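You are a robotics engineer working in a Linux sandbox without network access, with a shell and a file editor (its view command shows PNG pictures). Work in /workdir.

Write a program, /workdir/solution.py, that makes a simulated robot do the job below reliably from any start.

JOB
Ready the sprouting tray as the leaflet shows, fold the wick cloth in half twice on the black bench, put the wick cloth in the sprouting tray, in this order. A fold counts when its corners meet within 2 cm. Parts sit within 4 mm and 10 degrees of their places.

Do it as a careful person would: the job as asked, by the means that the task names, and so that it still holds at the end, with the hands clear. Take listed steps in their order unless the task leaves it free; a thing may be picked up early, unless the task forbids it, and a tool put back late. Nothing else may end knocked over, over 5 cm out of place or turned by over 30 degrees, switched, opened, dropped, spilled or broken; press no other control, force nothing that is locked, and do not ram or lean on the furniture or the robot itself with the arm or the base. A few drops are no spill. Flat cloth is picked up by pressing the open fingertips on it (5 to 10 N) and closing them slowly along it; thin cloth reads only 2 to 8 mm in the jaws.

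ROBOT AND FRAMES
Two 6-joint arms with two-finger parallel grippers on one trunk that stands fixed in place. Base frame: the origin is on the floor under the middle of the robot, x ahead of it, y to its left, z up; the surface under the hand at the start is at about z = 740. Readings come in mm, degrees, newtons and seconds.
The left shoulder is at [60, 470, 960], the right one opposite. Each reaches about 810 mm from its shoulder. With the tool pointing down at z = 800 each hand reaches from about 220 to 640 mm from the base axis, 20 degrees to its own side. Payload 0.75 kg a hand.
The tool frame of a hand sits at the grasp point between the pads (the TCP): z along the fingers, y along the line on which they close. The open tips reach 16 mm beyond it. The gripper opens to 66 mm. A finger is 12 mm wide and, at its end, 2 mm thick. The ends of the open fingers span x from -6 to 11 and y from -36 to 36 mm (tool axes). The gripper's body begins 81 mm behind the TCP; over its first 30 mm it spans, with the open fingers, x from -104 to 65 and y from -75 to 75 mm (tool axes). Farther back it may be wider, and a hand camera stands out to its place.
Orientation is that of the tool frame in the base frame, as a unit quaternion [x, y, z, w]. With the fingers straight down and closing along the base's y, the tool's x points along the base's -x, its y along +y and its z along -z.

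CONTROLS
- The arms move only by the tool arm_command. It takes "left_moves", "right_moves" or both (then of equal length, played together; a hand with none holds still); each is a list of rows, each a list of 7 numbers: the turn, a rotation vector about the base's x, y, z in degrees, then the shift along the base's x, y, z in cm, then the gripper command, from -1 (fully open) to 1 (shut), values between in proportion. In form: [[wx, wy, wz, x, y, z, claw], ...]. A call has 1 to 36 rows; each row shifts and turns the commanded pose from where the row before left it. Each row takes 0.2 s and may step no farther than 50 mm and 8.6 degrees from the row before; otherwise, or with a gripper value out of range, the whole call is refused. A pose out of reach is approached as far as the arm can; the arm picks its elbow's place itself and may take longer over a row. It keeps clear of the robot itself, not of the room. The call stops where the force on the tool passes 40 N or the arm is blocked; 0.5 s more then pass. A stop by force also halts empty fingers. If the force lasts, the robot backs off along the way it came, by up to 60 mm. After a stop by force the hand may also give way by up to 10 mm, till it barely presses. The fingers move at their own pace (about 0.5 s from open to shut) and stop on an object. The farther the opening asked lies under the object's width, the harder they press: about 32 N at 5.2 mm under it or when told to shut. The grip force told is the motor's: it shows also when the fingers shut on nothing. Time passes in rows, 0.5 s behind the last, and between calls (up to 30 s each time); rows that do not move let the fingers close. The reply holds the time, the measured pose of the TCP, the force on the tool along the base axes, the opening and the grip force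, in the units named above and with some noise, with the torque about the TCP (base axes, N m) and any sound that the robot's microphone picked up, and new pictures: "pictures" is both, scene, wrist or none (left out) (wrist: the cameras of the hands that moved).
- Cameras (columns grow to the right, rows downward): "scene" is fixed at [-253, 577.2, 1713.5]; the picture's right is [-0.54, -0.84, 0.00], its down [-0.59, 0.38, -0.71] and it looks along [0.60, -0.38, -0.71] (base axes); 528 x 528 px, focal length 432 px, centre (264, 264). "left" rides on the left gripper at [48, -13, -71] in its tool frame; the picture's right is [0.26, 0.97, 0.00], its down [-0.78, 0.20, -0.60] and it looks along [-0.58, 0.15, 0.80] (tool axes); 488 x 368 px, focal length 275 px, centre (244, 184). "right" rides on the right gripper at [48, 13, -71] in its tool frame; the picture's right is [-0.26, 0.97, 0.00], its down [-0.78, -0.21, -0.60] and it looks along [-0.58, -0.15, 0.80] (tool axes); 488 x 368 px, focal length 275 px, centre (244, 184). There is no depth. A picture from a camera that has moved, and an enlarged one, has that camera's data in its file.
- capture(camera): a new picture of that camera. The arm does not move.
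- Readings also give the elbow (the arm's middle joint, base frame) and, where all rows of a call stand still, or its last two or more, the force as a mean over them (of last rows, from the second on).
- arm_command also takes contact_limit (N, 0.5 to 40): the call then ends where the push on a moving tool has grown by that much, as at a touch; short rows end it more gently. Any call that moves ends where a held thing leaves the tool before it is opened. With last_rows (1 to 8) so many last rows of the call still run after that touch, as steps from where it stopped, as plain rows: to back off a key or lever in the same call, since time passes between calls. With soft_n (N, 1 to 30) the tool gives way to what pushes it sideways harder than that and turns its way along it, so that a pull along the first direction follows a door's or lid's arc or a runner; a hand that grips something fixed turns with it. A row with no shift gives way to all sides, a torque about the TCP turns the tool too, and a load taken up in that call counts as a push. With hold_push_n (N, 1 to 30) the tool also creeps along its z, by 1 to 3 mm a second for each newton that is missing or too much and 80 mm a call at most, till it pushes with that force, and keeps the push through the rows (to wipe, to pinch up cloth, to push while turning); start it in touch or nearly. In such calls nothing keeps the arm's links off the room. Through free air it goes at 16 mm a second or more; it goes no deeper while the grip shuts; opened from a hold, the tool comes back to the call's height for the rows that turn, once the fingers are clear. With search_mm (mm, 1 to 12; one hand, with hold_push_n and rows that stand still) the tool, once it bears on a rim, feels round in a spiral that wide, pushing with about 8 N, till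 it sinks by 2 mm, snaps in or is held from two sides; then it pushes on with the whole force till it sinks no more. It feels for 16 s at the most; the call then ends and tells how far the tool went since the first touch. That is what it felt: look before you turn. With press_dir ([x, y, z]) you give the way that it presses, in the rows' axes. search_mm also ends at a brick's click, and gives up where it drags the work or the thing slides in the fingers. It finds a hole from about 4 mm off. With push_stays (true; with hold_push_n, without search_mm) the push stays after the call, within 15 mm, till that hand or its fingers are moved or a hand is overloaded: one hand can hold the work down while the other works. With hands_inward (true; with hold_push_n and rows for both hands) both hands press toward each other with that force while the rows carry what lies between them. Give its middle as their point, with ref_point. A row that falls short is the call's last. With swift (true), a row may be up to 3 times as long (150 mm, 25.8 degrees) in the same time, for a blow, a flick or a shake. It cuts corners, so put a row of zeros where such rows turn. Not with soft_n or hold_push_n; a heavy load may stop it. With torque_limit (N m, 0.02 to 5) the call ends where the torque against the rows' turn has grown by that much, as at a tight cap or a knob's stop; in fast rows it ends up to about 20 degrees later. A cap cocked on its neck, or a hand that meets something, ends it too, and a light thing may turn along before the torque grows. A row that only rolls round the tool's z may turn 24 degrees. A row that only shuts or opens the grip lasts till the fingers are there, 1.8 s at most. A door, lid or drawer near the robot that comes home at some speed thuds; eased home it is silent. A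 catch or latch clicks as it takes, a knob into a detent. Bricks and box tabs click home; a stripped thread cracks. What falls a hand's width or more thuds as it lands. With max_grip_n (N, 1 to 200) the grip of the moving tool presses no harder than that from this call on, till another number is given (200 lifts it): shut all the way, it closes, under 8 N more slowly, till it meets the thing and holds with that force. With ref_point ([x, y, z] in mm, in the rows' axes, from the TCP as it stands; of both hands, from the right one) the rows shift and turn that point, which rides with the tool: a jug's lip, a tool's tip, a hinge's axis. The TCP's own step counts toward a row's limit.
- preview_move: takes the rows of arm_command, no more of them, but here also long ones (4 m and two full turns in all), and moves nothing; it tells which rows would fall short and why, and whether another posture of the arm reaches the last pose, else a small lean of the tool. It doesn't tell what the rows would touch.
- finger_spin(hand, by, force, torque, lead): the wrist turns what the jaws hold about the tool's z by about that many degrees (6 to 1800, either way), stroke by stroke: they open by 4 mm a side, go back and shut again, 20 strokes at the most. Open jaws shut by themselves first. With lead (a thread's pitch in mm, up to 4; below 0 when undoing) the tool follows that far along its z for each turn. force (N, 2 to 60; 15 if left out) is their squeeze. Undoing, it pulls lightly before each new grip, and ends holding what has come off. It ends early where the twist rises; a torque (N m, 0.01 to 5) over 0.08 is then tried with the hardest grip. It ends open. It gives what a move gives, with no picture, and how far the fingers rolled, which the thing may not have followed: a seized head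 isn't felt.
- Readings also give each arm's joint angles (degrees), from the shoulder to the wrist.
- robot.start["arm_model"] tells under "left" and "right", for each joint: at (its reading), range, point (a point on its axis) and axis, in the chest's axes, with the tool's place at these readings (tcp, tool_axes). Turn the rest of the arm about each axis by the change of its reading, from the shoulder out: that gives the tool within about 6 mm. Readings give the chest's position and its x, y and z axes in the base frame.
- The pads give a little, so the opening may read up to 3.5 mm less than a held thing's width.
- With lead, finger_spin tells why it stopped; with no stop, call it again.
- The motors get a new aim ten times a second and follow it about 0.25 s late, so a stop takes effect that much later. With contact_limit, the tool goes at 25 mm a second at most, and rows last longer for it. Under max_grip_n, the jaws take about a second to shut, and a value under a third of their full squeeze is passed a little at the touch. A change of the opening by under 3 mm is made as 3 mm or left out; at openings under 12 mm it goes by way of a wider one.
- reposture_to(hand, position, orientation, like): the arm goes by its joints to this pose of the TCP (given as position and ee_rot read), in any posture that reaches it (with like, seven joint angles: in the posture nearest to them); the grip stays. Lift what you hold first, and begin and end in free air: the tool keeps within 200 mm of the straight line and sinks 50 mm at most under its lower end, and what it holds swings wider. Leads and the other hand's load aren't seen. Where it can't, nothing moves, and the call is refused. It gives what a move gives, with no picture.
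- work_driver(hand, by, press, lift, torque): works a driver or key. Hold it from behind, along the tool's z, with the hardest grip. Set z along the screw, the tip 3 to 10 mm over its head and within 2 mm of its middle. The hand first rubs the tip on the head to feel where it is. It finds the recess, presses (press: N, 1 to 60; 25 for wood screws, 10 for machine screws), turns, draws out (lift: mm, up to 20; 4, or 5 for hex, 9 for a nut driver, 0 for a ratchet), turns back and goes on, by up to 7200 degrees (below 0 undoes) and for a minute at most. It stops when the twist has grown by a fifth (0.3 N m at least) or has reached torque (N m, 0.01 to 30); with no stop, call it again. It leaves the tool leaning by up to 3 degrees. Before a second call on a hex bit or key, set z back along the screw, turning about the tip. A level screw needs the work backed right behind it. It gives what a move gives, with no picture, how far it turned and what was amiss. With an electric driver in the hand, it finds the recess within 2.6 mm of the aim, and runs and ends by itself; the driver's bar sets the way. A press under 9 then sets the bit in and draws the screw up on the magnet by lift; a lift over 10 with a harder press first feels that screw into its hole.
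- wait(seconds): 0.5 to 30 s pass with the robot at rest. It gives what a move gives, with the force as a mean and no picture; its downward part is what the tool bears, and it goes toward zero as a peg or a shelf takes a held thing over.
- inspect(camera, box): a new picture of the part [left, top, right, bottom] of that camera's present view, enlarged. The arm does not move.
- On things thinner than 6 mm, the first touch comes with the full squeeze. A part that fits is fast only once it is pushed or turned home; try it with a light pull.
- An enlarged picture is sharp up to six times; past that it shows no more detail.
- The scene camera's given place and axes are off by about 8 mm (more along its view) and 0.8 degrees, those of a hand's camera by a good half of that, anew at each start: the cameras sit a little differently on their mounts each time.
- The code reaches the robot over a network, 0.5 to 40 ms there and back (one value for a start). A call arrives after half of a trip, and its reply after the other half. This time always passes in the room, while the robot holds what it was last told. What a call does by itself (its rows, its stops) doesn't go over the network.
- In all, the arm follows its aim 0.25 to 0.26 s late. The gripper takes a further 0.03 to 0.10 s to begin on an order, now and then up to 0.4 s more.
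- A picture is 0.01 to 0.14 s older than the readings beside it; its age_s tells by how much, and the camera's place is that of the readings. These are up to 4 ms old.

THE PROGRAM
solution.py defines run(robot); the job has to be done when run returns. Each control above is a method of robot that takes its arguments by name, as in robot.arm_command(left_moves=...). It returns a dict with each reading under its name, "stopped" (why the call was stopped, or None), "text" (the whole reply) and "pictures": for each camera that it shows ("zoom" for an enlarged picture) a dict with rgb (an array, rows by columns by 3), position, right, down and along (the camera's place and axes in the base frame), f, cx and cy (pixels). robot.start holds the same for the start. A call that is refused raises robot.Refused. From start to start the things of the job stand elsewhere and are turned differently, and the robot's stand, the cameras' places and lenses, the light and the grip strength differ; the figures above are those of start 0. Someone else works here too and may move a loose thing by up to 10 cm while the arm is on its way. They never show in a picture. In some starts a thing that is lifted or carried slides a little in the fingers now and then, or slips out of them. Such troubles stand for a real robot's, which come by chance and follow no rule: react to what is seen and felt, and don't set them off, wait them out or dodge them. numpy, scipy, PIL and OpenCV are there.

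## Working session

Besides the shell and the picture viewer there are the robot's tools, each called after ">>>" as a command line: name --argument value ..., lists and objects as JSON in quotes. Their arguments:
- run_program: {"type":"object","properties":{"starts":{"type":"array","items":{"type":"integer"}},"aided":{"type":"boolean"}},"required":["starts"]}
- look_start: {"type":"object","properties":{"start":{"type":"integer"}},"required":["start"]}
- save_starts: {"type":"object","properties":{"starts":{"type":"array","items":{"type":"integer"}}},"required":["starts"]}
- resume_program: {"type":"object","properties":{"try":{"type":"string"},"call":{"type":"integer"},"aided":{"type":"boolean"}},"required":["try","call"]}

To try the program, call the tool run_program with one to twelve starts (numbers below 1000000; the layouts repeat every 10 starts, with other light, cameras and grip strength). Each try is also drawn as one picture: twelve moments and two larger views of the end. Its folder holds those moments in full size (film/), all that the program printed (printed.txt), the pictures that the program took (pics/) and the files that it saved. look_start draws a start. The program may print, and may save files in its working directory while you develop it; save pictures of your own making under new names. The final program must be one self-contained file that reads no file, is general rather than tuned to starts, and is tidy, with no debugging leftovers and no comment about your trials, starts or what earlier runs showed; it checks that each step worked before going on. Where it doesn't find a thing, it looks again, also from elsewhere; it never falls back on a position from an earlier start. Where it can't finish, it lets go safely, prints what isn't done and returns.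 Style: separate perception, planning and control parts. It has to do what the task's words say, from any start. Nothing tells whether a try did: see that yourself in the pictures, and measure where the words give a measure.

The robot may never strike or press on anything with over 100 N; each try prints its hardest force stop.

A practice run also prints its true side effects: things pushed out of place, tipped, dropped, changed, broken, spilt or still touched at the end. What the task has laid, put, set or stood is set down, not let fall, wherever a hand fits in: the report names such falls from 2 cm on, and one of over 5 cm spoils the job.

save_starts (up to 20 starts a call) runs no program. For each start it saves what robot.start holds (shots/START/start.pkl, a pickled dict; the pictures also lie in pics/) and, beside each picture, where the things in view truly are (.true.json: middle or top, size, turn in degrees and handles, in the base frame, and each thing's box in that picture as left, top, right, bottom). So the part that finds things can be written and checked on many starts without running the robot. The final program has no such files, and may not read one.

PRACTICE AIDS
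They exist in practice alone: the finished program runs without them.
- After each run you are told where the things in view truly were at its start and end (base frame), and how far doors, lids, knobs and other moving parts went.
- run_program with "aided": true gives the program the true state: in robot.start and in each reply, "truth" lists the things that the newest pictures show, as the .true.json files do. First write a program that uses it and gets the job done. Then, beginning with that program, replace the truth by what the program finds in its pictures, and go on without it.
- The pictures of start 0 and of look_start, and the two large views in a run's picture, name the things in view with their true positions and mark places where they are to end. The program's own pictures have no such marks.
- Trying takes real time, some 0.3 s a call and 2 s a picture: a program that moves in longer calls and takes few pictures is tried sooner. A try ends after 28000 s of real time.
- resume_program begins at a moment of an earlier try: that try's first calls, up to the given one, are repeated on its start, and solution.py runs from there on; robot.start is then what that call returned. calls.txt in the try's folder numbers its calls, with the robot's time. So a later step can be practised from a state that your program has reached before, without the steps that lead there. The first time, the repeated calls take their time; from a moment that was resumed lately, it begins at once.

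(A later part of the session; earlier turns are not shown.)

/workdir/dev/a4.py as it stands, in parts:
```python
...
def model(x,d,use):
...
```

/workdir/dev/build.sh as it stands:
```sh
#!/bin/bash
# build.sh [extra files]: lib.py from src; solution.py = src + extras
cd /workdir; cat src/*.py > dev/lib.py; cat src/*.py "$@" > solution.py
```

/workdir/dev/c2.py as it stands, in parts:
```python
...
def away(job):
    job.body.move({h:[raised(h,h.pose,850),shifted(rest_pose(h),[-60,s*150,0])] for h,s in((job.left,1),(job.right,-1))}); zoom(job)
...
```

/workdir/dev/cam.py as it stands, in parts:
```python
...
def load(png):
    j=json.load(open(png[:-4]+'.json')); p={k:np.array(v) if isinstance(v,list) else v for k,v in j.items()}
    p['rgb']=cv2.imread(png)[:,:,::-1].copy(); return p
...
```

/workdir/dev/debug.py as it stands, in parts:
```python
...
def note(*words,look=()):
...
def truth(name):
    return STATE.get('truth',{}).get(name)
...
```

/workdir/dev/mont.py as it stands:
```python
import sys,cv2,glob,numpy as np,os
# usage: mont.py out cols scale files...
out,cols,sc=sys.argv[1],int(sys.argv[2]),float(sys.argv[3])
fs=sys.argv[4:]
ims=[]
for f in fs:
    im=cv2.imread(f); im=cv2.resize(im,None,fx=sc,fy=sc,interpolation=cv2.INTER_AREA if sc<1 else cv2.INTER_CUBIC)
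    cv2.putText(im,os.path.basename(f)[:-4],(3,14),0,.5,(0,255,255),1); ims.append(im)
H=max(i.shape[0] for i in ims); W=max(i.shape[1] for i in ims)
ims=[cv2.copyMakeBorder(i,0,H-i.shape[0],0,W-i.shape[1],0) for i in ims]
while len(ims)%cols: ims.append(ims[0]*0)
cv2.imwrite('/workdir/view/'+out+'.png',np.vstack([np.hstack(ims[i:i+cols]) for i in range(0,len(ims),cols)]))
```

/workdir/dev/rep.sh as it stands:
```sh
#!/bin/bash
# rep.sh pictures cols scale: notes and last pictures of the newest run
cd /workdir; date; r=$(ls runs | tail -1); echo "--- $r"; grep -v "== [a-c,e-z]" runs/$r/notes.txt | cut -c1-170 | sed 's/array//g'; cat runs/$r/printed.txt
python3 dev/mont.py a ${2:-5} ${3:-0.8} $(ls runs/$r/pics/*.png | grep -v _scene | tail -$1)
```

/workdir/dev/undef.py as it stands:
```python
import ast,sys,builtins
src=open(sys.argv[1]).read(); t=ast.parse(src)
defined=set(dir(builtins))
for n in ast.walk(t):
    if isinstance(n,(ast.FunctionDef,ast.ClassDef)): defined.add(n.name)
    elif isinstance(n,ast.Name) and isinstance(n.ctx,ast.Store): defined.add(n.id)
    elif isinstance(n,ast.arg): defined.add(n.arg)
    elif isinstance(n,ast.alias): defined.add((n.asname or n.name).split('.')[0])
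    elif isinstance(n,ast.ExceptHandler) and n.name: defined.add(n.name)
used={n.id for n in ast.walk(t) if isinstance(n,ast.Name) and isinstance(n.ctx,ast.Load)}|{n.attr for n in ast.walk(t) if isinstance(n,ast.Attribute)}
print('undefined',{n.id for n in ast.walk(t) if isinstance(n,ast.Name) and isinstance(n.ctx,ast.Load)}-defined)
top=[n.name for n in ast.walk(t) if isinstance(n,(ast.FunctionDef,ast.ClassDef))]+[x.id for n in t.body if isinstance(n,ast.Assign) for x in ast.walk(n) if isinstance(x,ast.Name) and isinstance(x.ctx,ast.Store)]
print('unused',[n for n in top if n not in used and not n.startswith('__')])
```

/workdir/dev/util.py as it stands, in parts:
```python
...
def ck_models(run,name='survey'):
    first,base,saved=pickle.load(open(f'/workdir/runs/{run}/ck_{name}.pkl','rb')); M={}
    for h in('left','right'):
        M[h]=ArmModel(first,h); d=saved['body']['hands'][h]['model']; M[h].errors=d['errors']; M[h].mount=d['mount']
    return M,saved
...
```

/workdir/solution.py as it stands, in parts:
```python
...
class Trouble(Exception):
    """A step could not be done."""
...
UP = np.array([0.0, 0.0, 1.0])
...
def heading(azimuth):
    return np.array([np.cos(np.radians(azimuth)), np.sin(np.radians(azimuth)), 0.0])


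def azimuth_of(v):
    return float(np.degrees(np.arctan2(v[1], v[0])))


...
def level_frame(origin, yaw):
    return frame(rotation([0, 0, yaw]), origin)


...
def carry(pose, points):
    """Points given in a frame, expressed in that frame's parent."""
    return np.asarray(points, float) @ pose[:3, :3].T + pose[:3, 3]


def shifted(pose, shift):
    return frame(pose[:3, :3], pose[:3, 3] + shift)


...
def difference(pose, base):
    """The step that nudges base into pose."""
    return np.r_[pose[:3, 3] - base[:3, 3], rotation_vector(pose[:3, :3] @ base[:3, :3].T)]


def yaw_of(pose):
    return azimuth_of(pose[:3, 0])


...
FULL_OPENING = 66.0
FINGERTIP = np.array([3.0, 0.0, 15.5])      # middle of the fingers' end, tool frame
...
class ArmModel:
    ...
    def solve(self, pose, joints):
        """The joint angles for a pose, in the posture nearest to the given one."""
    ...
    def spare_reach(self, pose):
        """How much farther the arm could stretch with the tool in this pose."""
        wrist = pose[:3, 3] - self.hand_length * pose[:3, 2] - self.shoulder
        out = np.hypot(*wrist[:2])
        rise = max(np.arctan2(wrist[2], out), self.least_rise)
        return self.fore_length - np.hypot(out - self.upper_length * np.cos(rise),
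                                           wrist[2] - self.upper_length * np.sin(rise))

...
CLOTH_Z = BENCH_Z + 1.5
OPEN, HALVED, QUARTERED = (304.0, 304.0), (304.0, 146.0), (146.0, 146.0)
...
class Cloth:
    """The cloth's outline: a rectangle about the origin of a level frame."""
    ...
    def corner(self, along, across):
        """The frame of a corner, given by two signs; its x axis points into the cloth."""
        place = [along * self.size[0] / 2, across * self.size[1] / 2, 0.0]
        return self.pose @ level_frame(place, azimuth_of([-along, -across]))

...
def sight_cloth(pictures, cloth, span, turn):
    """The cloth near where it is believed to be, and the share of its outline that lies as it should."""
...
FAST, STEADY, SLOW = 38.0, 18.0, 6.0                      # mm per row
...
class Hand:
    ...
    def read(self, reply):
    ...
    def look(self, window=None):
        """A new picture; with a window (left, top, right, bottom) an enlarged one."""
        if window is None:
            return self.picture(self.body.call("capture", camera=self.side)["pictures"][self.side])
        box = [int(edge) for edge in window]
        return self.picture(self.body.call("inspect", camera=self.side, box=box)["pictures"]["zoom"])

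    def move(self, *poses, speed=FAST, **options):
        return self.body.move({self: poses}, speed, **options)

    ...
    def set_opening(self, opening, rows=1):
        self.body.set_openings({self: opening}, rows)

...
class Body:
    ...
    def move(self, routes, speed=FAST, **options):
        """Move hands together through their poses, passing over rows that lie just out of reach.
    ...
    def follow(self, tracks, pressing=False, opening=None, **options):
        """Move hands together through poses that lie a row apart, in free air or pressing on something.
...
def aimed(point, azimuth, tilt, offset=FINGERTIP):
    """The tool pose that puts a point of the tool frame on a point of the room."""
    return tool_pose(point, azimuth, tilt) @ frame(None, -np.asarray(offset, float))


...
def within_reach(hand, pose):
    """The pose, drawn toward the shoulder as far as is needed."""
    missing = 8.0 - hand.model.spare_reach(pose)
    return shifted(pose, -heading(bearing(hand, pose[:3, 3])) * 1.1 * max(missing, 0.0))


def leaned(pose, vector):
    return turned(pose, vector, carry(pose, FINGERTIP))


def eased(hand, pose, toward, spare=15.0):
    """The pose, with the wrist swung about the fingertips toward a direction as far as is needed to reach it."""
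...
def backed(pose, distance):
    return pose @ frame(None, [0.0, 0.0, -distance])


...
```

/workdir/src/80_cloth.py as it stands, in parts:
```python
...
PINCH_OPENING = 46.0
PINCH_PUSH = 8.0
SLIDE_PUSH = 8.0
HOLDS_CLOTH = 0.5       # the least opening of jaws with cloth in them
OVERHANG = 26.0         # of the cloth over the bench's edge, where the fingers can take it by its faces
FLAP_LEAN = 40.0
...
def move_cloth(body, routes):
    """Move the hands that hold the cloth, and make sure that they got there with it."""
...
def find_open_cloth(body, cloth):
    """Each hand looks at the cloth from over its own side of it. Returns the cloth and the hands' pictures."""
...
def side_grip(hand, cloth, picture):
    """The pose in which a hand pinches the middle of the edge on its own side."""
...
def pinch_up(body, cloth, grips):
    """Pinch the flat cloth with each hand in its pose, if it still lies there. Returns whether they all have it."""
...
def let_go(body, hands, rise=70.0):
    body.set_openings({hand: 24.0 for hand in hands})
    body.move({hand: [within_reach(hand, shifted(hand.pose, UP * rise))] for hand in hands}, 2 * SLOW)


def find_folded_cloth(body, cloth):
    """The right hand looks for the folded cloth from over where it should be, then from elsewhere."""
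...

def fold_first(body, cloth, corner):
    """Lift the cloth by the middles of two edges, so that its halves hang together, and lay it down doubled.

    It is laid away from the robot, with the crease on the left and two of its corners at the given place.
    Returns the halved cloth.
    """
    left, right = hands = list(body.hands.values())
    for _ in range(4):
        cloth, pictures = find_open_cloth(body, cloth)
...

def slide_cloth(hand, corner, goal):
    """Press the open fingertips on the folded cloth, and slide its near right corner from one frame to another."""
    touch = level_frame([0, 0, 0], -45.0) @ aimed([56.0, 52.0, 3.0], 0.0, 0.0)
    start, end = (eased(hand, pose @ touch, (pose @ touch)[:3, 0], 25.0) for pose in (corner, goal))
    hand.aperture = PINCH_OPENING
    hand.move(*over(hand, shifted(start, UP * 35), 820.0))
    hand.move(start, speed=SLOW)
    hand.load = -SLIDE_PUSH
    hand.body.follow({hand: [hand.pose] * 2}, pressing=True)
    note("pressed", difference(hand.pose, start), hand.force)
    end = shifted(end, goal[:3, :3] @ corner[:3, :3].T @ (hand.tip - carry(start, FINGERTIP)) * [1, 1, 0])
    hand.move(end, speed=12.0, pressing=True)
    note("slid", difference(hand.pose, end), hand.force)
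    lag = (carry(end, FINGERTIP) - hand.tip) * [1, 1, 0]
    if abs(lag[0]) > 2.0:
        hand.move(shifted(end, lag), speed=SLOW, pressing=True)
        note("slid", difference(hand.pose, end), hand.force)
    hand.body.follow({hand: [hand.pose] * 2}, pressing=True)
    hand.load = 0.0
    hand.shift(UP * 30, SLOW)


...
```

```bash
cd /workdir && cp src/80_cloth.py dev/old_80_cloth_v3.py && python3 - <<'E'
p='src/80_cloth.py'; s=open(p).read()
a=s.index("def fold_first"); b=s.index("def slide_cloth")
new='''def crease_pose(hand, left_end, length, turn, roll):
    """The hand at its end of a turned crease, with its fingers rolled toward the cloth's trailing hems."""
    along = heading(90.0 + turn)
    point = left_end + UP * CLOTH_Z - along * length * (hand.side == "right")
    pose = leaned(aimed(point, turn - 90.0 * hand.sign, -4.0), -roll * along)
    return eased(hand, pose, [0, hand.sign, 0], 20.0)


def fold_first(body, cloth, corner):
    """Lift the cloth by the middles of two edges, so that its halves hang together, and lay it down doubled.

    The fingers roll as it is laid, or the lower half would come out short. It is then swung round on the bench till
    the crease is on the left and two of its corners are at the given place. Returns the halved cloth.
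    """
    left, right = hands = list(body.hands.values())
    for _ in range(4):
        cloth, pictures = find_open_cloth(body, cloth)
        if pinch_up(body, cloth, {hand: side_grip(hand, cloth, picture) for hand, picture in pictures.items()}):
            break
    else:
        raise Trouble("the wick cloth could not be pinched up")
    length, yaw = np.linalg.norm(left.tip - right.tip) + CREASE_PULL, azimuth_of(left.tip - right.tip) - 90.0
    pivot = np.array([corner[0] + 6.0 + length, corner[1] + 138.0, 0.0])

    def holding(hand, offset, turn, roll):
        return crease_pose(hand, pivot + offset, length, turn, roll)

    lifting = [(left.tip * [1, 1, 0] - pivot + UP * 60, yaw, 0), ([70, -20, 160], 0, 30), ([165, -20, 155], 0, 65)]
    laying = [([150, -20, 128], 0, 65), ([105, -20, 85], 0, 65), ([60, -20, 45], 0, 58), ([20, -20, 24], 0, 42)]
    swinging = [([20 + turn / 4.5, -20 - turn / 4.5, 20], turn, 40 + turn / 2.25) for turn in range(-10, -91, -10)]
    for path in (lifting, laying, swinging + [([0, 0, 8], -90, 0)]):
        move_cloth(body, {hand: [holding(hand, *stage) for stage in path] for hand in hands})
        note("tips", left.tip, right.tip)
        note("film", (500, -20, 770))
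    let_go(body, hands)
    halved = Cloth(level_frame(pivot + [-length / 2, -63.0, CLOTH_Z], 0.0), HALVED)
    for hand in hands:
        hand.aperture = FULL_OPENING
    body.move({hand: [holding(hand, [5, -63, 150], -90, 0)] for hand in hands})
    found, share = sight_cloth([hand.look() for hand in hands], halved, 50.0, 15.0)
    note("halved", found.middle, yaw_of(found.pose), share)
    return found if share > 0.75 else find_folded_cloth(body, halved)


'''
s=s[:a]+new+s[b:]
s=s.replace("SLIDE_PUSH = 8.0\n","SLIDE_PUSH = 8.0\nCREASE_PULL = 10.0      # how much farther apart the hands are sent than they pinched, to keep the crease taut\n")
open(p,'w').write(s)
E
cat > dev/cfg.py <<'E'
RESUME=('063_start17','survey'); ADHOC=False; PLAN=['first']; FILM=True
E
dev/build.sh dev/debug.py dev/cfg.py; python3 dev/undef.py solution.py; cd dev; cat > r2.py <<'E'
from util import *
import json,glob
M,_=ck_models('063_start17','survey')
class H: pass
hs={}
for s,sg in(('left',1),('right',-1)):
    h=H(); h.model=M[s]; h.sign=sg; h.side=s; hs[s]=h
length=290; pivot=np.array([245+6+length,118,0.])
Q={'left':np.array([43,60,51,0,71,-48.]),'right':np.array([33,47,76,-2,57,-58.])}
lifting = [([70, -20, 160], 0, 30), ([165, -20, 155], 0, 65)]
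laying = [([150, -20, 128], 0, 65), ([105, -20, 85], 0, 65), ([60, -20, 45], 0, 58), ([20, -20, 24], 0, 42)]
swinging = [([20 + turn / 4.5, -20 - turn / 4.5, 20], turn, 40 + turn / 2.25) for turn in range(-10, -91, -10)]
for off,turn,roll in lifting+laying+swinging+[([0,0,8],-90,0),([5,-63,150],-90,0)]:
    out=[]
    for s,h in hs.items():
        p=crease_pose(h,pivot+off,length,turn,roll); Q[s]=h.model.solve(p,Q[s]); out+=[carry(p,FINGERTIP).round(),(p[:3,2]*100).round(),Q[s].round().astype(int),int(h.model.spare_reach(p))]
    print(turn,*out)
for i in range(10):
    L={}
    for f in glob.glob('../shots/%d/pics/*.true.json'%i):
        d=json.load(open(f))
        for t in (d if isinstance(d,list) else d['things']): L[t['name']+('t' if 'top' in t else '')]=t
    print(i,[ (k,L[k]['centre'],L[k]['size']) for k in('leaflet','sprouting tray') if k in L])
E
python3 r2.py
```

```text
undefined {'QUEUE', 'Q0'}
unused ['run', 'truth', 'run', 'queued', 'ADHOC']
0 [611.  98. 902.] [ 50.  -8. -86.] [ 39  51  42 -17  61 -43] 22 [ 611. -192.  901.] [ 50.  -7. -86.] [ 34  40  62 -24  57 -46] 57
0 [706.  98. 896.] [ 90.  -4. -43.] [ 39  60  44 -66  36   3] 20 [ 706. -192.  896.] [ 90.  -7. -42.] [ 33  49  65 -81  34   5] 61
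0 [691.  98. 869.] [ 90.   2. -43.] [ 41  61  46 -71  40   3] 20 [ 691. -192.  870.] [ 90.  -7. -42.] [ 34  50  70 -89  34  15] 69
0 [646.  98. 826.] [ 90.   7. -42.] [ 45  60  59 -83  44  14] 34 [ 646. -192.  826.] [ 90.  -7. -42.] [  37   49   82 -102   38   34] 91
0 [601.  98. 786.] [ 85.   7. -53.] [ 47  57  68 -79  43  16] 48 [ 601. -192.  786.] [ 85.  -7. -53.] [ 40  47  90 -98  37  35] 105
0 [561.  98. 766.] [ 67.   7. -74.] [ 47  54  69 -53  42  -5] 58 [ 561. -192.  766.] [ 67.  -7. -74.] [ 40  44  91 -68  31   7] 118
-10 [559. 100. 761.] [ 58.  -3. -81.] [ 44  51  72 -41  36 -24] 68 [ 508. -185.  762.] [ 56. -17. -81.] [ 45  42  92 -53  40   5] 125
-20 [557. 102. 762.] [ 51. -11. -85.] [ 42  50  73 -29  32 -46] 74 [ 457. -170.  762.] [ 46. -24. -85.] [ 50  41  91 -42  49  10] 126
-30 [554. 105. 762.] [ 42. -16. -89.] [ 40  49  72 -15  34 -69] 74 [ 409. -146.  762.] [ 35. -28. -89.] [ 55  42  88 -33  57  15] 119
-40 [552. 107. 762.] [ 33. -19. -92.] [ 38  50  69  -5  38 -88] 67 [ 366. -115.  762.] [ 24. -30. -92.] [ 59  44  83 -24  64  22] 104
-50 [550. 109. 762.] [ 25. -19. -95.] [  37   52   65    0   45 -103] 58 [328. -77. 762.] [ 14. -28. -95.] [ 62  47  75 -16  70  30] 84
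-60 [548. 111. 761.] [ 18. -16. -97.] [  36   54   60    2   53 -115] 46 [297. -34. 761.] [  5. -23. -97.] [65 51 66 -9 75 39] 60
-70 [545. 114. 762.] [ 12. -12. -99.] [  36   56   54    2   60 -125] 35 [273.  14. 762.] [ -1. -17. -99.] [67 57 53 -3 80 48] 34
-80 [543. 116. 762.] [  8.  -6. -99.] [  36   59   48    0   67 -134] 25 [258.  65. 762.] [  -6.   -2. -100.] [69 61 44  3 77 58] 20
-90 [541. 118. 762.] [   7.   -2. -100.] [  37   60   45   -2   71 -143] 21 [251. 118. 762.] [ -7.  22. -97.] [69 61 45  9 63 65] 20
-90 [541. 118. 750.] [   7.   -3. -100.] [  37   61   47   -1   68 -143] 21 [251. 118. 750.] [ -7.  24. -97.] [69 61 48 10 60 64] 22
-90 [546.  55. 892.] [  7. -41. -91.] [  35   51   41   18   71 -148] 20 [256.  55. 892.] [  -7.    0. -100.] [68 50 41  4 91 68] 20
0 [('leaflet', [811.0, -233.0, 873.0], [420.0, 193.0, 265.0]), ('sprouting tray', [499.0, -375.0, 753.0], [220.0, 263.0, 26.0])]
1 [('leaflet', [821.0, -281.0, 873.0], [420.0, 193.0, 265.0]), ('sprouting tray', [538.0, -418.0, 753.0], [220.0, 263.0, 26.0])]
2 [('leaflet', [778.0, -296.0, 873.0], [420.0, 193.0, 265.0]), ('sprouting tray', [506.0, -405.0, 753.0], [220.0, 263.0, 26.0])]
3 [('sprouting tray', [488.0, -394.0, 753.0], [220.0, 263.0, 26.0])]
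4 [('sprouting tray', [512.0, -419.0, 753.0], [220.0, 263.0, 26.0])]
5 [('sprouting tray', [540.0, -443.0, 753.0], [220.0, 263.0, 26.0])]
6 [('sprouting tray', [531.0, -383.0, 753.0], [220.0, 263.0, 26.0])]
7 [('leaflet', [829.0, -257.0, 873.0], [420.0, 193.0, 265.0]), ('sprouting tray', [566.0, -389.0, 753.0], [220.0, 263.0, 26.0])]
8 [('leaflet', [765.0, -194.0, 873.0], [420.0, 193.0, 265.0]), ('sprouting tray', [460.0, -405.0, 753.0], [220.0, 263.0, 26.0])]
9 [('sprouting tray', [493.0, -405.0, 753.0], [220.0, 263.0, 26.0])]
```

```bash
cd /workdir && python3 - <<'E'
p='src/80_cloth.py'; s=open(p).read()
a=s.index("    def holding(hand, offset, turn, roll):"); b=s.index("def slide_cloth")
new='''    def holding(hand, ahead, height, turn, roll):
        return crease_pose(hand, pivot + ahead * heading(LAYING_TURN) + UP * height, length, turn, roll)

    lifting = {hand: [crease_pose(hand, left.tip * [1, 1, 0] + UP * 60, length, yaw, 0),
                      holding(hand, 110, 160, LAYING_TURN / 2, 35), holding(hand, 165, 155, LAYING_TURN, 65)]
               for hand in hands}
    move_cloth(body, lifting)
    note("film", (500, -20, 770))
    laying = [(ahead, height, LAYING_TURN, roll)
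              for ahead, height, roll in ((150, 128, 65), (105, 85, 62), (60, 45, 48), (20, 24, 28))]
    swinging = [(12, 20, -62, 16), (5, 20, -76, 6), (0, 20, -90, 0), (0, 8, -90, 0)]
    for path in (laying, swinging):
        move_cloth(body, {hand: [holding(hand, *stage) for stage in path] for hand in hands})
        note("tips", left.tip, right.tip)
        note("film", (500, -20, 770))
    let_go(body, hands)
    halved = Cloth(level_frame(pivot + [-length / 2, -63.0, CLOTH_Z], 0.0), HALVED)
    for hand in hands:
        hand.aperture = FULL_OPENING
    body.move({hand: [crease_pose(hand, pivot + [5, -63, 150], length, -90, 0)] for hand in hands})
    found, share = sight_cloth([hand.look() for hand in hands], halved, 50.0, 15.0)
    note("halved", found.middle, yaw_of(found.pose), share)
    return found if share > 0.75 else find_folded_cloth(body, halved)


'''
s=s[:a]+new+s[b:]
s=s.replace("CREASE_PULL = 10.0","LAYING_TURN = -50.0     # of the crease from the y axis, at which both wrists can roll\nCREASE_PULL = 10.0")
open(p,'w').write(s)
E
dev/build.sh dev/debug.py dev/cfg.py; cd dev; python3 - <<'E'
from util import *
M,_=ck_models('063_start17','survey')
class H: pass
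hs={}
for s,sg in(('left',1),('right',-1)):
    h=H(); h.model=M[s]; h.sign=sg; h.side=s; hs[s]=h
length=290; pivot=np.array([245+6+length,118,0.])
Q={'left':np.array([43,60,51,0,71,-48.]),'right':np.array([33,47,76,-2,57,-58.])}
for a,hh,turn,roll in [(110,160,-25,35),(165,155,-50,65),(150,128,-50,65),(105,85,-50,62),(60,45,-50,48),(20,24,-50,28),(12,20,-62,16),(5,20,-76,6),(0,20,-90,0),(0,8,-90,0)]:
    out=[]
    for s,h in hs.items():
        p=crease_pose(h,pivot+a*heading(-50)+UP*hh,length,turn,roll); Q[s]=h.model.solve(p,Q[s]); out+=[carry(p,FINGERTIP).round(),(p[:3,2]*100).round(),Q[s].round().astype(int),int(h.model.spare_reach(p))]
    print(turn,*out,(p[:3,3]-200*p[:3,2]).round())
E
```

```text
-25 [612.  34. 901.] [ 55. -29. -78.] [ 41  53  42 -11  48 -66] 21 [ 489. -229.  901.] [ 49. -31. -82.] [ 44  25  91 -40  61  -1] 141 [ 385. -161. 1077.]
-50 [647.  -8. 896.] [ 63. -65. -42.] [  37   55   54   50   10 -146] 38 [ 425. -195.  896.] [ 53. -74. -42.] [ 60  43  78 -56  96  36] 96 [314. -34. 987.]
-50 [637.   3. 870.] [ 63. -65. -42.] [  37   54   61   91    8 -187] 49 [ 415. -183.  870.] [ 53. -74. -42.] [ 61  46  77 -55  96  39] 87 [304. -23. 960.]
-50 [608.  38. 826.] [ 62. -63. -47.] [  36   50   76  134   12 -232] 77 [ 386. -149.  826.] [ 51. -72. -47.] [ 65  53  70 -50  96  41] 62 [278.   8. 927.]
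-50 [580.  72. 786.] [ 53. -52. -67.] [  35   48   81   64    8 -164] 92 [ 357. -114.  786.] [ 42. -61. -67.] [ 67  54  68 -39  89  40] 57 [269.  19. 930.]
-50 [554. 103. 766.] [ 35. -31. -88.] [  36   48   75    5   29 -107] 82 [332. -84. 766.] [ 25. -40. -88.] [ 65  50  71 -24  77  35] 72 [281.   5. 955.]
-62 [549. 109. 762.] [ 19. -21. -96.] [  35   53   62    5   49 -118] 52 [293. -27. 762.] [  7. -28. -96.] [ 66  53  61 -10  79  42] 49 [281.  33. 968.]
-76 [544. 114. 762.] [  9.  -8. -99.] [  36   58   50    1   65 -130] 28 [263.  44. 761.] [ -4. -10. -99.] [68 60 46  0 80 54] 22 [275.  66. 976.]
-90 [541. 118. 762.] [   7.   -2. -100.] [  37   60   45   -2   71 -143] 21 [251. 118. 762.] [ -7.  22. -97.] [69 61 45  9 63 65] 20 [269.  70. 971.]
-90 [541. 118. 750.] [   7.   -3. -100.] [  37   61   47   -1   68 -143] 21 [251. 118. 750.] [ -7.  24. -97.] [69 61 48 10 60 64] 22 [269.  66. 958.]
```

```bash
cd /workdir && python3 - <<'E'
p='src/80_cloth.py'; s=open(p).read()
a=s.index("    def holding(hand, ahead, height, turn, roll):"); b=s.index("    let_go(body, hands)\n    halved")
new='''    def holding(hand, offset, turn, roll):
        return crease_pose(hand, pivot + offset, length, turn, roll)

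    lifting = [(left.tip * [1, 1, 0] - pivot + UP * 60, yaw, 0), ([50, -45, 160], -10, 30), ([120, -58, 155], -20, 62)]
    laying = [([106, -53, 128], -20, 62), ([64, -38, 85], -20, 62), ([22, -22, 45], -20, 55), ([-16, -9, 24], -20, 40)]
    swinging = [([-16 + 16 * done ** 2, -9 + 9 * done, 20], -20 - 70 * done, 40 - 40 * done)
                for done in np.linspace(1 / 6, 1, 6)]
    for path in (lifting, laying, swinging + [([0, 0, 8], -90, 0)]):
        move_cloth(body, {hand: [holding(hand, *stage) for stage in path] for hand in hands})
        note("tips", left.tip, right.tip)
        note("film", (500, -20, 770))
'''
s=s[:a]+new+s[b:]
s=s.replace("LAYING_TURN = -50.0     # of the crease from the y axis, at which both wrists can roll\n","")
s=s.replace("crease_pose(hand, pivot + [5, -63, 150], length, -90, 0)","holding(hand, [5, -63, 150], -90, 0)")
open(p,'w').write(s)
E
dev/build.sh dev/debug.py dev/cfg.py; cd dev; python3 - <<'E'
from util import *
M,_=ck_models('063_start17','survey')
class H: pass
hs={}
for s,sg in(('left',1),('right',-1)):
    h=H(); h.model=M[s]; h.sign=sg; h.side=s; hs[s]=h
length=290; pivot=np.array([245+6+length,118,0.])
Q={'left':np.array([43,60,51,0,71,-48.]),'right':np.array([33,47,76,-2,57,-58.])}
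lifting = [([50, -45, 160], -10, 30), ([120, -58, 155], -20, 62)]
laying = [([106, -53, 128], -20, 62), ([64, -38, 85], -20, 62), ([22, -22, 45], -20, 55), ([-16, -9, 24], -20, 40)]
swinging = [([-16 + 16 * done ** 2, -9 + 9 * done, 20], -20 - 70 * done, 40 - 40 * done) for done in np.linspace(1 / 6, 1, 6)]
for off,turn,roll in lifting+laying+swinging:
    out=[]
    for s,h in hs.items():
        p=crease_pose(h,pivot+off,length,turn,roll); Q[s]=h.model.solve(p,Q[s]); out+=[carry(p,FINGERTIP).round(),(p[:3,2]*100).round(),Q[s].round().astype(int),int(h.model.spare_reach(p))]
    print(int(turn),*out,(p[:3,3]-200*p[:3,2]).round())
E
```

```text
-10 [591.  73. 901.] [ 50.  -8. -86.] [ 42  51  42 -19  62 -51] 21 [ 541. -213.  901.] [ 48. -16. -86.] [ 38  29  81 -30  55 -27] 110 [ 438. -176. 1087.]
-20 [661.  60. 896.] [ 85. -24. -47.] [ 41  51  59 -67  24 -14] 49 [ 562. -213.  896.] [ 80. -37. -47.] [ 46  36  88 -75  59  23] 128 [ 390. -131.  997.]
-20 [647.  65. 870.] [ 85. -24. -47.] [ 42  51  66 -81  23   1] 61 [ 548. -208.  870.] [ 80. -37. -47.] [ 47  39  90 -77  60  28] 130 [ 376. -126.  970.]
-20 [605.  80. 826.] [ 85. -24. -47.] [  43   48   81 -107   26   30] 89 [ 506. -193.  827.] [ 80. -37. -47.] [ 53  42  94 -78  62  38] 130 [ 334. -111.  927.]
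-20 [563.  96. 786.] [ 79. -21. -57.] [  45   46   89 -105   25   32] 107 [ 464. -177.  787.] [ 74. -35. -57.] [ 57  43  96 -71  59  39] 127 [305. -99. 910.]
-20 [525. 109. 766.] [ 63. -15. -76.] [ 45  43  90 -63  22  -9] 118 [ 426. -164.  766.] [ 58. -28. -76.] [ 57  40  97 -54  52  27] 139 [302. -99. 930.]
-31 [525. 110. 762.] [ 50. -23. -83.] [ 41  43  88 -30  19 -53] 116 [ 373. -136.  762.] [ 43. -35. -83.] [ 62  42  90 -38  61  28] 122 [282. -59. 941.]
-43 [527. 112. 762.] [ 37. -26. -89.] [ 38  44  83  -4  26 -91] 104 [328. -99. 762.] [ 28. -36. -89.] [ 65  45  81 -26  69  32] 98 [270. -20. 953.]
-55 [529. 113. 762.] [ 25. -24. -94.] [  37   47   75    4   38 -110] 84 [291. -53. 762.] [ 14. -32. -94.] [ 67  50  70 -15  76  39] 69 [264.  18. 963.]
-66 [532. 115. 761.] [ 16. -18. -97.] [  36   51   66    4   50 -123] 60 [266.   0. 761.] [  3. -24. -97.] [69 56 56 -6 81 48] 38 [263.  53. 970.]
-78 [536. 116. 762.] [  9. -10. -99.] [  36   56   55    2   62 -133] 37 [252.  58. 762.] [  -4.   -6. -100.] [69 60 46  1 78 57] 22 [265.  71. 976.]
-90 [541. 118. 762.] [   7.   -2. -100.] [  37   60   45   -2   71 -143] 21 [251. 118. 762.] [ -7.  22. -97.] [69 61 45  9 63 65] 20 [269.  70. 971.]
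```

```bash
cd /workdir && cat > dev/cfg.py <<'E'
RESUME=('063_start17','survey'); PLAN=['first','gate','second']; FILM=True
def gate(job):
    c=np.array(truth('wick cloth')['own_corners'])
    assert max(abs(c[0,1]-c[3,1]),abs(c[1,1]-c[2,1]))<13
E
dev/build.sh dev/debug.py dev/cfg.py
```

```text
(no output)
```

>>> resume_program --try "063_start17" --call 20 --aided true

```text
start 17: the program ran to its end; ended at 76 s after 27 calls; force stops 0; side effects: none; picture: runs/070_start17/film.png
truly, at the start (base frame, mm): sprouting tray middle [566.0, -389.0, 753.0], turned -85.0 degrees; drip feeder middle [697.0, 267.0, 789.0], turned -87.0 degrees; dial thermometer middle [506.0, 256.0, 769.0], turned -87.0 degrees; name stake middle [602.0, 262.0, 774.0], turned -87.0 degrees; moisture meter middle [554.0, 259.0, 769.0], turned -87.0 degrees; drip feeder middle [650.0, 264.0, 789.0], turned -87.0 degrees; wick cloth middle [486.0, -56.0, 740.0], its own corners [[325.0, 97.0, 741.0], [333.0, -206.0, 741.0], [637.0, -203.0, 741.0], [629.0, 99.0, 741.0]], 100% lying open; black bench top [615.0, -95.0, 740.0], turned -90.0 degrees; sprouting tray top [544.0, -391.0, 744.0], turned -85.0 degrees
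truly, at the end (base frame, mm): sprouting tray middle [566.0, -389.0, 753.0], turned -85.0 degrees; drip feeder middle [697.0, 267.0, 789.0], turned -87.0 degrees; dial thermometer middle [506.0, 256.0, 769.0], turned -87.0 degrees; name stake middle [602.0, 262.0, 774.0], turned -87.0 degrees; moisture meter middle [554.0, 259.0, 769.0], turned -87.0 degrees; drip feeder middle [650.0, 264.0, 789.0], turned -87.0 degrees; wick cloth middle [400.0, 61.0, 742.0], its own corners [[554.0, -15.0, 741.0], [251.0, 7.0, 739.0], [252.0, -14.0, 739.0], [550.0, -11.0, 742.0]], 53% lying open; black bench top [615.0, -95.0, 740.0], turned -90.0 degrees; sprouting tray top [544.0, -391.0, 744.0], turned -85.0 degrees; socket block middle [602.0, 262.0, 753.0], turned -87.0 degrees; leaflet middle [829.0, -257.0, 873.0], turned -89.0 degrees
Traceback (most recent call last):
  File "solution.py", line 2077, in run
    steps[name]() if name in steps else globals()[name](job)
                                        ~~~~~~~~~~~~~~~^^^^^
  File "solution.py", line 2090, in gate
    assert max(abs(c[0,1]-c[3,1]),abs(c[1,1]-c[2,1]))<13
           ^^^^^^^^^^^^^^^^^^^^^^^^^^^^^^^^^^^^^^^^^^^^^
AssertionError
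```

```bash
cd /workdir && dev/rep.sh 20 5 0.7
```

```text
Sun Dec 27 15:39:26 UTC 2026
--- 070_start17
[22 26s]    TRUE [[325,97,741],[333,-206,741],[637,-203,741],[629,99,741]] top 742 open 1.00 spread 433
[22 26s] bench edge 271.00
[25 31s] cloth [486.5 -55.6 741.5] 0.21 1.00
[25 31s]   corner [333.9  95.8 741.5] [327.3  97.3 741.5]
[25 31s]   corner [637.9  97.  741.5] [633.1 101.7 741.5]
[25 31s]   hem [480.3  94.2 741.5]
[25 31s]   corner [ 335.1 -208.2  741.5] [ 332.  -201.7  741.5]
[25 31s]   corner [ 639.1 -207.   741.5] [ 636.6 -198.3  741.5]
[25 31s]   hem [ 484.4 -205.8  741.5]
[28 35s] in place 1.00
[35 48s] pinched (([-0.8,  1.6, -1.8]), 4.0) (([ 1.9,  1.7, -1. ]), 4.2)
[36 54s] moved [ 1.7 -3.9 -5.5  0.7  0.4 -1.3] [ 4.6  0.8 -1.5 -1.1  0.1  1.1]
[36 54s] tips [662.5  55.9 890.9] [ 566.4 -211.4  895.2]
[37 54s]    TRUE [[653,76,756],[576,-216,758],[575,-225,770],[673,61,768]] top 902 open 0.16 spread 311
[38 58s] moved [ 0.5 -0.5 -0.  -0.2  0.2 -0.7] [ 2.8 -1.2  0.7 -0.7 -0.4  0.7]
[38 58s] tips [525.3 108.3 765.4] [ 428.7 -164.6  766.3]
[39 58s]    TRUE [[649,81,741],[553,-205,741],[555,-210,741],[645,79,742]] top 776 open 0.50 spread 306
[40 66s] moved [-0.6  0.4 -0.7 -0.   2.8  0.3] [ 2.9 -2.1 -4.4 -2.9 -0.3  0.1]
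[40 66s] tips [539.5 118.4 748.7] [254.  115.2 744.9]
[41 66s]    TRUE [[554,-14,741],[252,8,739],[253,-12,740],[550,-9,742]] top 762 open 0.51 spread 303
[45 76s]    TRUE [[554,-15,741],[251,7,739],[252,-14,739],[550,-11,742]] top 769 open 0.53 spread 304
[46 76s] halved [401.5  60.6 741.5] 0.00 0.98
[47 76s] == done first 
Traceback (most recent call last):
  File "solution.py", line 2077, in run
    steps[name]() if name in steps else globals()[name](job)
                                        ~~~~~~~~~~~~~~~^^^^^
  File "solution.py", line 2090, in gate
    assert max(abs(c[0,1]-c[3,1]),abs(c[1,1]-c[2,1]))<13
           ^^^^^^^^^^^^^^^^^^^^^^^^^^^^^^^^^^^^^^^^^^^^^
AssertionError
```

View /workdir/view/a.png

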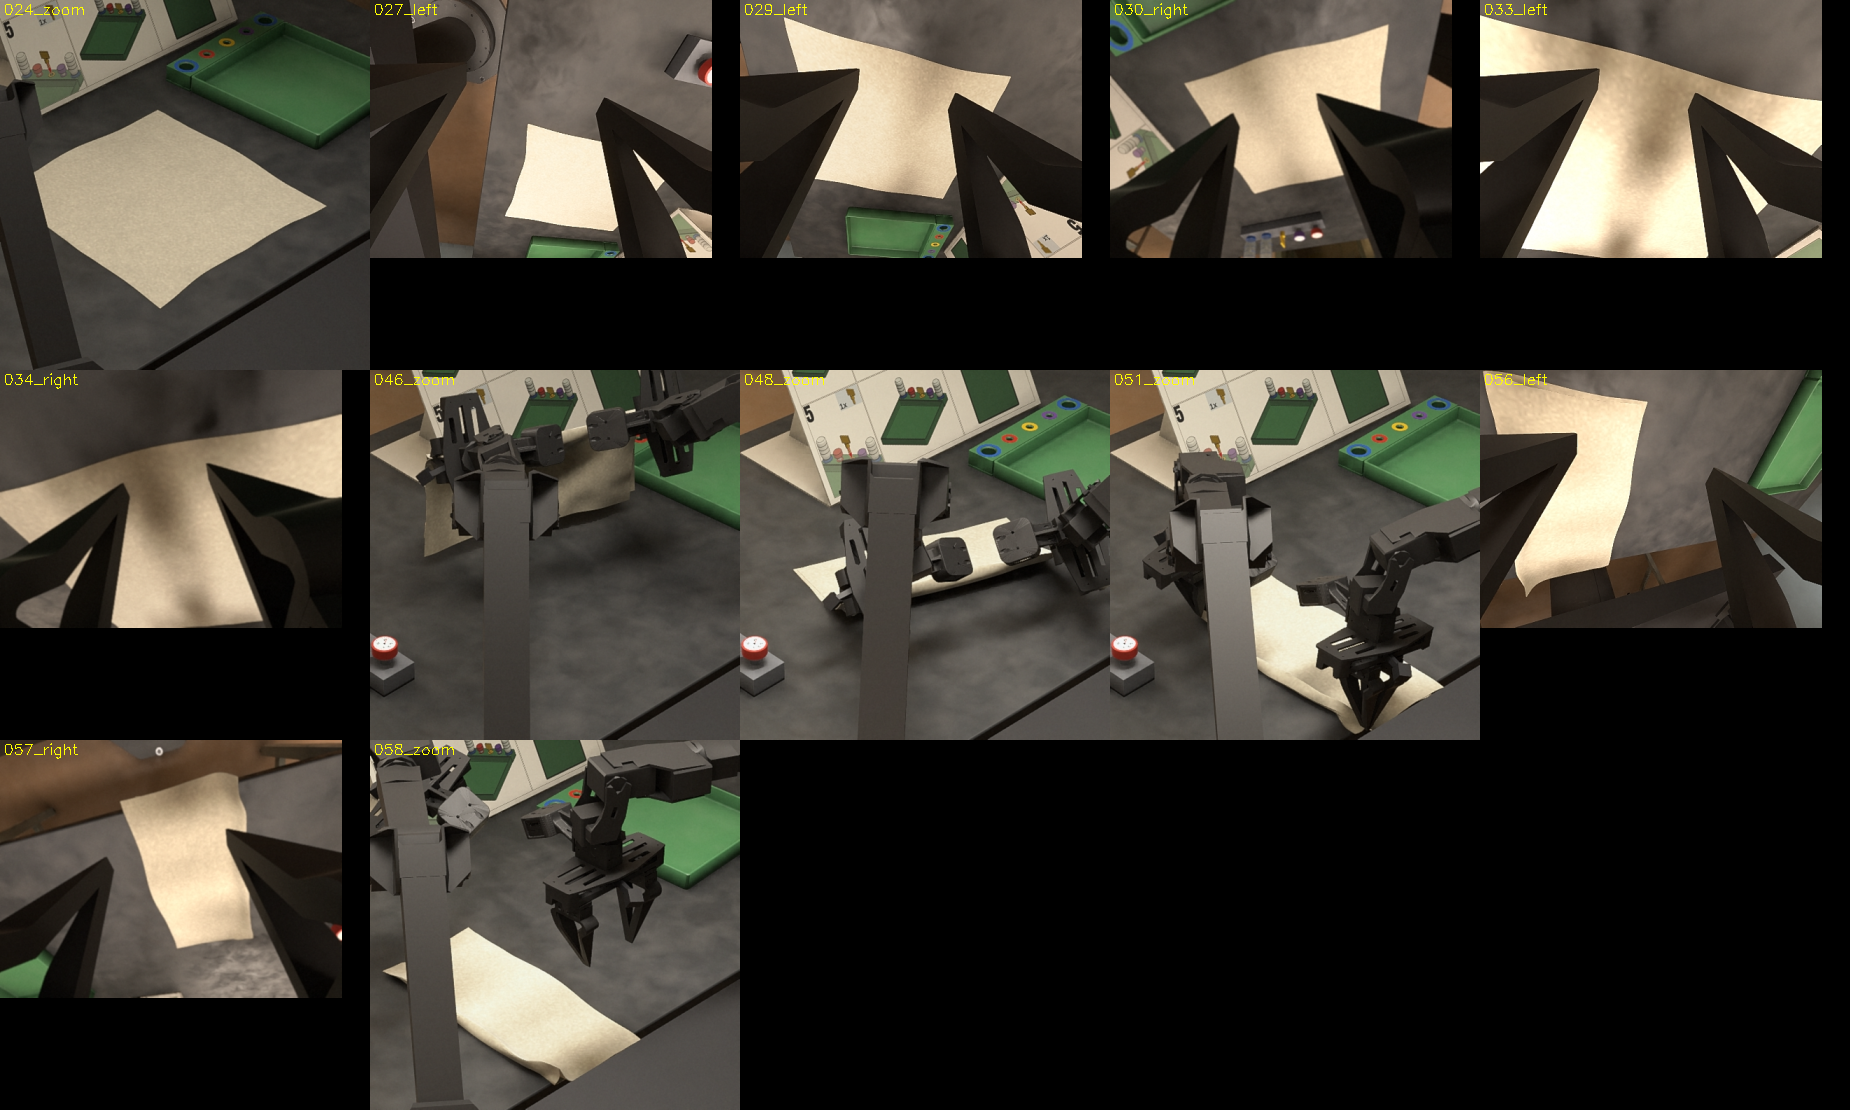

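```bash
cd /workdir && python3 - <<'E'
p='src/80_cloth.py'; s=open(p).read()
a=s.index("def crease_pose"); b=s.index("def slide_cloth")
new='''def crease_pose(hand, crease, length, roll):
    """The hand at its end of the crease, whose frame lies at the left end, with the fingers rolled toward the hems."""
    end = aimed([0.0, 0.0 if hand.sign > 0 else -length, 0.0], -90.0 * hand.sign, 0.0)
    return eased(hand, crease @ leaned(end, [0.0, -roll, 0.0]), [0, hand.sign, 0], 20.0)


def press_on_cloth(hand, pose):
    """Set the open fingertips on the cloth from above, and lean on it till the hand's load is taken away."""
    hand.move(pose, speed=SLOW)
    hand.load = -SLIDE_PUSH
    hand.body.follow({hand: [hand.pose] * 2}, pressing=True)
    note("pressed", difference(hand.pose, pose), hand.force)


def swing_halved(body, pivot, length):
    """The left hand keeps its pinch while the right one presses on the other end and draws it to the bench's edge."""
    left, right = body.hands.values()
    touch = aimed([62.0, 42.0 - length, 3.0], 90.0, 0.0)
    creases = [level_frame(pivot + [16 * (done ** 2 - 1), 9 * (done - 1), 0], -20 - 70 * done)
               for done in np.linspace(0, 1, 7)]
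    right.set_opening(24.0)
    right.move(backed(right.pose, 30.0), shifted(creases[0] @ touch, UP * 35), speed=FAST, opening=PINCH_OPENING)
    press_on_cloth(right, creases[0] @ touch)
    body.move({left: [crease_pose(left, shifted(crease, UP * (20 - 1.5 * index)), length, 36 - 4 * index)
                      for index, crease in enumerate(creases[1:])],
               right: [within_reach(right, crease @ touch) for crease in creases[1:]]}, STEADY, pressing=True)
    note("swung", left.tip, right.tip, carry(creases[-1] @ touch, FINGERTIP), right.force)
    note("film", (500, -20, 770))
    right.load = 0.0
    left.set_opening(24.0)
    body.move({left: [backed(left.pose, 50.0)], right: [backed(right.pose, 50.0)]}, 2 * SLOW)


def fold_first(body, cloth, corner):
    """Lift the cloth by the middles of two edges, so that its halves hang together, and lay it down doubled.

    The fingers roll as it is laid, or the lower half would come out short. It is then swung round on the bench till
    the crease is on the left and two of its corners are at the given place. Returns the halved cloth.
    """
    left, right = hands = list(body.hands.values())
    for _ in range(4):
        cloth, pictures = find_open_cloth(body, cloth)
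        if pinch_up(body, cloth, {hand: side_grip(hand, cloth, picture) for hand, picture in pictures.items()}):
            break
    else:
        raise Trouble("the wick cloth could not be pinched up")
    length, yaw = np.linalg.norm(left.tip - right.tip) + CREASE_PULL, azimuth_of(left.tip - right.tip) - 90.0
    pivot = np.array([corner[0] + length, corner[1] + 138.0, CLOTH_Z])

    def holding(hand, offset, turn, roll):
        return crease_pose(hand, level_frame(pivot + offset, turn), length, roll)

    lifting = [(left.tip - pivot + UP * 60, yaw, 0), ([56, -45, 160], -10, 30), ([126, -58, 155], -20, 62)]
    laying = [([112, -53, 128], -20, 62), ([68, -38, 85], -20, 62), ([24, -22, 45], -20, 55), ([-16, -9, 22], -20, 40)]
    for path in (lifting, laying):
        move_cloth(body, {hand: [holding(hand, *stage) for stage in path] for hand in hands})
        note("film", (500, -20, 770))
    swing_halved(body, pivot, length)
    halved = Cloth(level_frame(pivot + [6.0 - length / 2, -63.0, 0.0], 0.0), HALVED)
    for hand in hands:
        hand.aperture = FULL_OPENING
    body.move({hand: [holding(hand, [10, -63, 150], -90, 0)] for hand in hands})
    found, share = sight_cloth([hand.look() for hand in hands], halved, 50.0, 15.0)
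    note("halved", found.middle, yaw_of(found.pose), share)
    return found if share > 0.75 else find_folded_cloth(body, halved)


'''
s=s[:a]+new+s[b:]
s=s.replace('''    hand.move(start, speed=SLOW)
    hand.load = -SLIDE_PUSH
    hand.body.follow({hand: [hand.pose] * 2}, pressing=True)
    note("pressed", difference(hand.pose, start), hand.force)
''','''    press_on_cloth(hand, start)
''')
open(p,'w').write(s)
E
dev/build.sh dev/debug.py dev/cfg.py; python3 dev/undef.py solution.py; cd dev; python3 - <<'E'
from util import *
M,_=ck_models('063_start17','survey')
class H: pass
hs={}
for s,sg in(('left',1),('right',-1)):
    h=H(); h.model=M[s]; h.sign=sg; h.side=s; hs[s]=h
length=290; pivot=np.array([245+length,118,741.5])
for s,h in hs.items():
    p=crease_pose(h,level_frame(pivot+[126,-58,155],-20),length,62); print(carry(p,FINGERTIP).round(),p[:3,2].round(2))
touch = aimed([62.0, 42.0 - length, 3.0], 90.0, 0.0)
creases = [level_frame(pivot + [16 * (done ** 2 - 1), 9 * (done - 1), 0], -20 - 70 * done) for done in np.linspace(0, 1, 7)]
q=np.array([45,43,90,-63,22,-9.])
for i,c in enumerate(creases):
    p=c@touch; l=crease_pose(hs['left'],shifted(c,UP*20),length,40-4*i); q=M['left'].solve(l,q)
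    print(carry(p,FINGERTIP).round(),int(M['right'].spare_reach(p)),q.round())
E
```

```text
undefined {'QUEUE', 'Q0'}
unused ['run', 'run', 'queued', 'gate']
[661.  60. 896.] [ 0.83 -0.3  -0.47]
[ 562. -213.  896.] [ 0.83 -0.3  -0.47]
[ 492. -145.  744.] 54 [ 44.  42.  93. -67.  17.  -6.]
[ 442. -133.  744.] 84 [ 40.  42.  93. -27.  11. -57.]
[ 396. -111.  744.] 101 [  37.   42.   90.   12.   17. -107.]
[355. -80. 744.] 103 [  34.   44.   84.   21.   27. -127.]
[323. -40. 744.] 90 [  33.   47.   77.   21.   38. -139.]
[300.   6. 744.] 62 [  32.   50.   68.   19.   49. -147.]
[287.  56. 744.] 23 [  32.   55.   58.   16.   59. -155.]
```

>>> resume_program --try "063_start17" --call 20 --aided true

```text
start 17: the program ran to its end; ended at 154 s after 71 calls; force stops 0; side effects: none; picture: runs/071_start17/film.png
truly, at the start (base frame, mm): sprouting tray middle [566.0, -389.0, 753.0], turned -85.0 degrees; drip feeder middle [697.0, 267.0, 789.0], turned -87.0 degrees; dial thermometer middle [506.0, 256.0, 769.0], turned -87.0 degrees; name stake middle [602.0, 262.0, 774.0], turned -87.0 degrees; moisture meter middle [554.0, 259.0, 769.0], turned -87.0 degrees; drip feeder middle [650.0, 264.0, 789.0], turned -87.0 degrees; wick cloth middle [486.0, -56.0, 740.0], its own corners [[325.0, 97.0, 741.0], [333.0, -206.0, 741.0], [637.0, -203.0, 741.0], [629.0, 99.0, 741.0]], 100% lying open; black bench top [615.0, -95.0, 740.0], turned -90.0 degrees; sprouting tray top [544.0, -391.0, 744.0], turned -85.0 degrees
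truly, at the end (base frame, mm): sprouting tray middle [566.0, -389.0, 753.0], turned -85.0 degrees; drip feeder middle [697.0, 267.0, 789.0], turned -87.0 degrees; dial thermometer middle [506.0, 256.0, 769.0], turned -87.0 degrees; name stake middle [602.0, 262.0, 774.0], turned -87.0 degrees; moisture meter middle [554.0, 259.0, 769.0], turned -87.0 degrees; drip feeder middle [650.0, 264.0, 789.0], turned -87.0 degrees; wick cloth middle [474.0, 35.0, 746.0], its own corners [[550.0, -40.0, 741.0], [523.0, -26.0, 753.0], [534.0, -41.0, 747.0], [545.0, -36.0, 742.0]], 27% lying open; black bench top [615.0, -95.0, 740.0], turned -90.0 degrees; sprouting tray top [544.0, -391.0, 744.0], turned -85.0 degrees; socket block middle [602.0, 262.0, 753.0], turned -87.0 degrees
```

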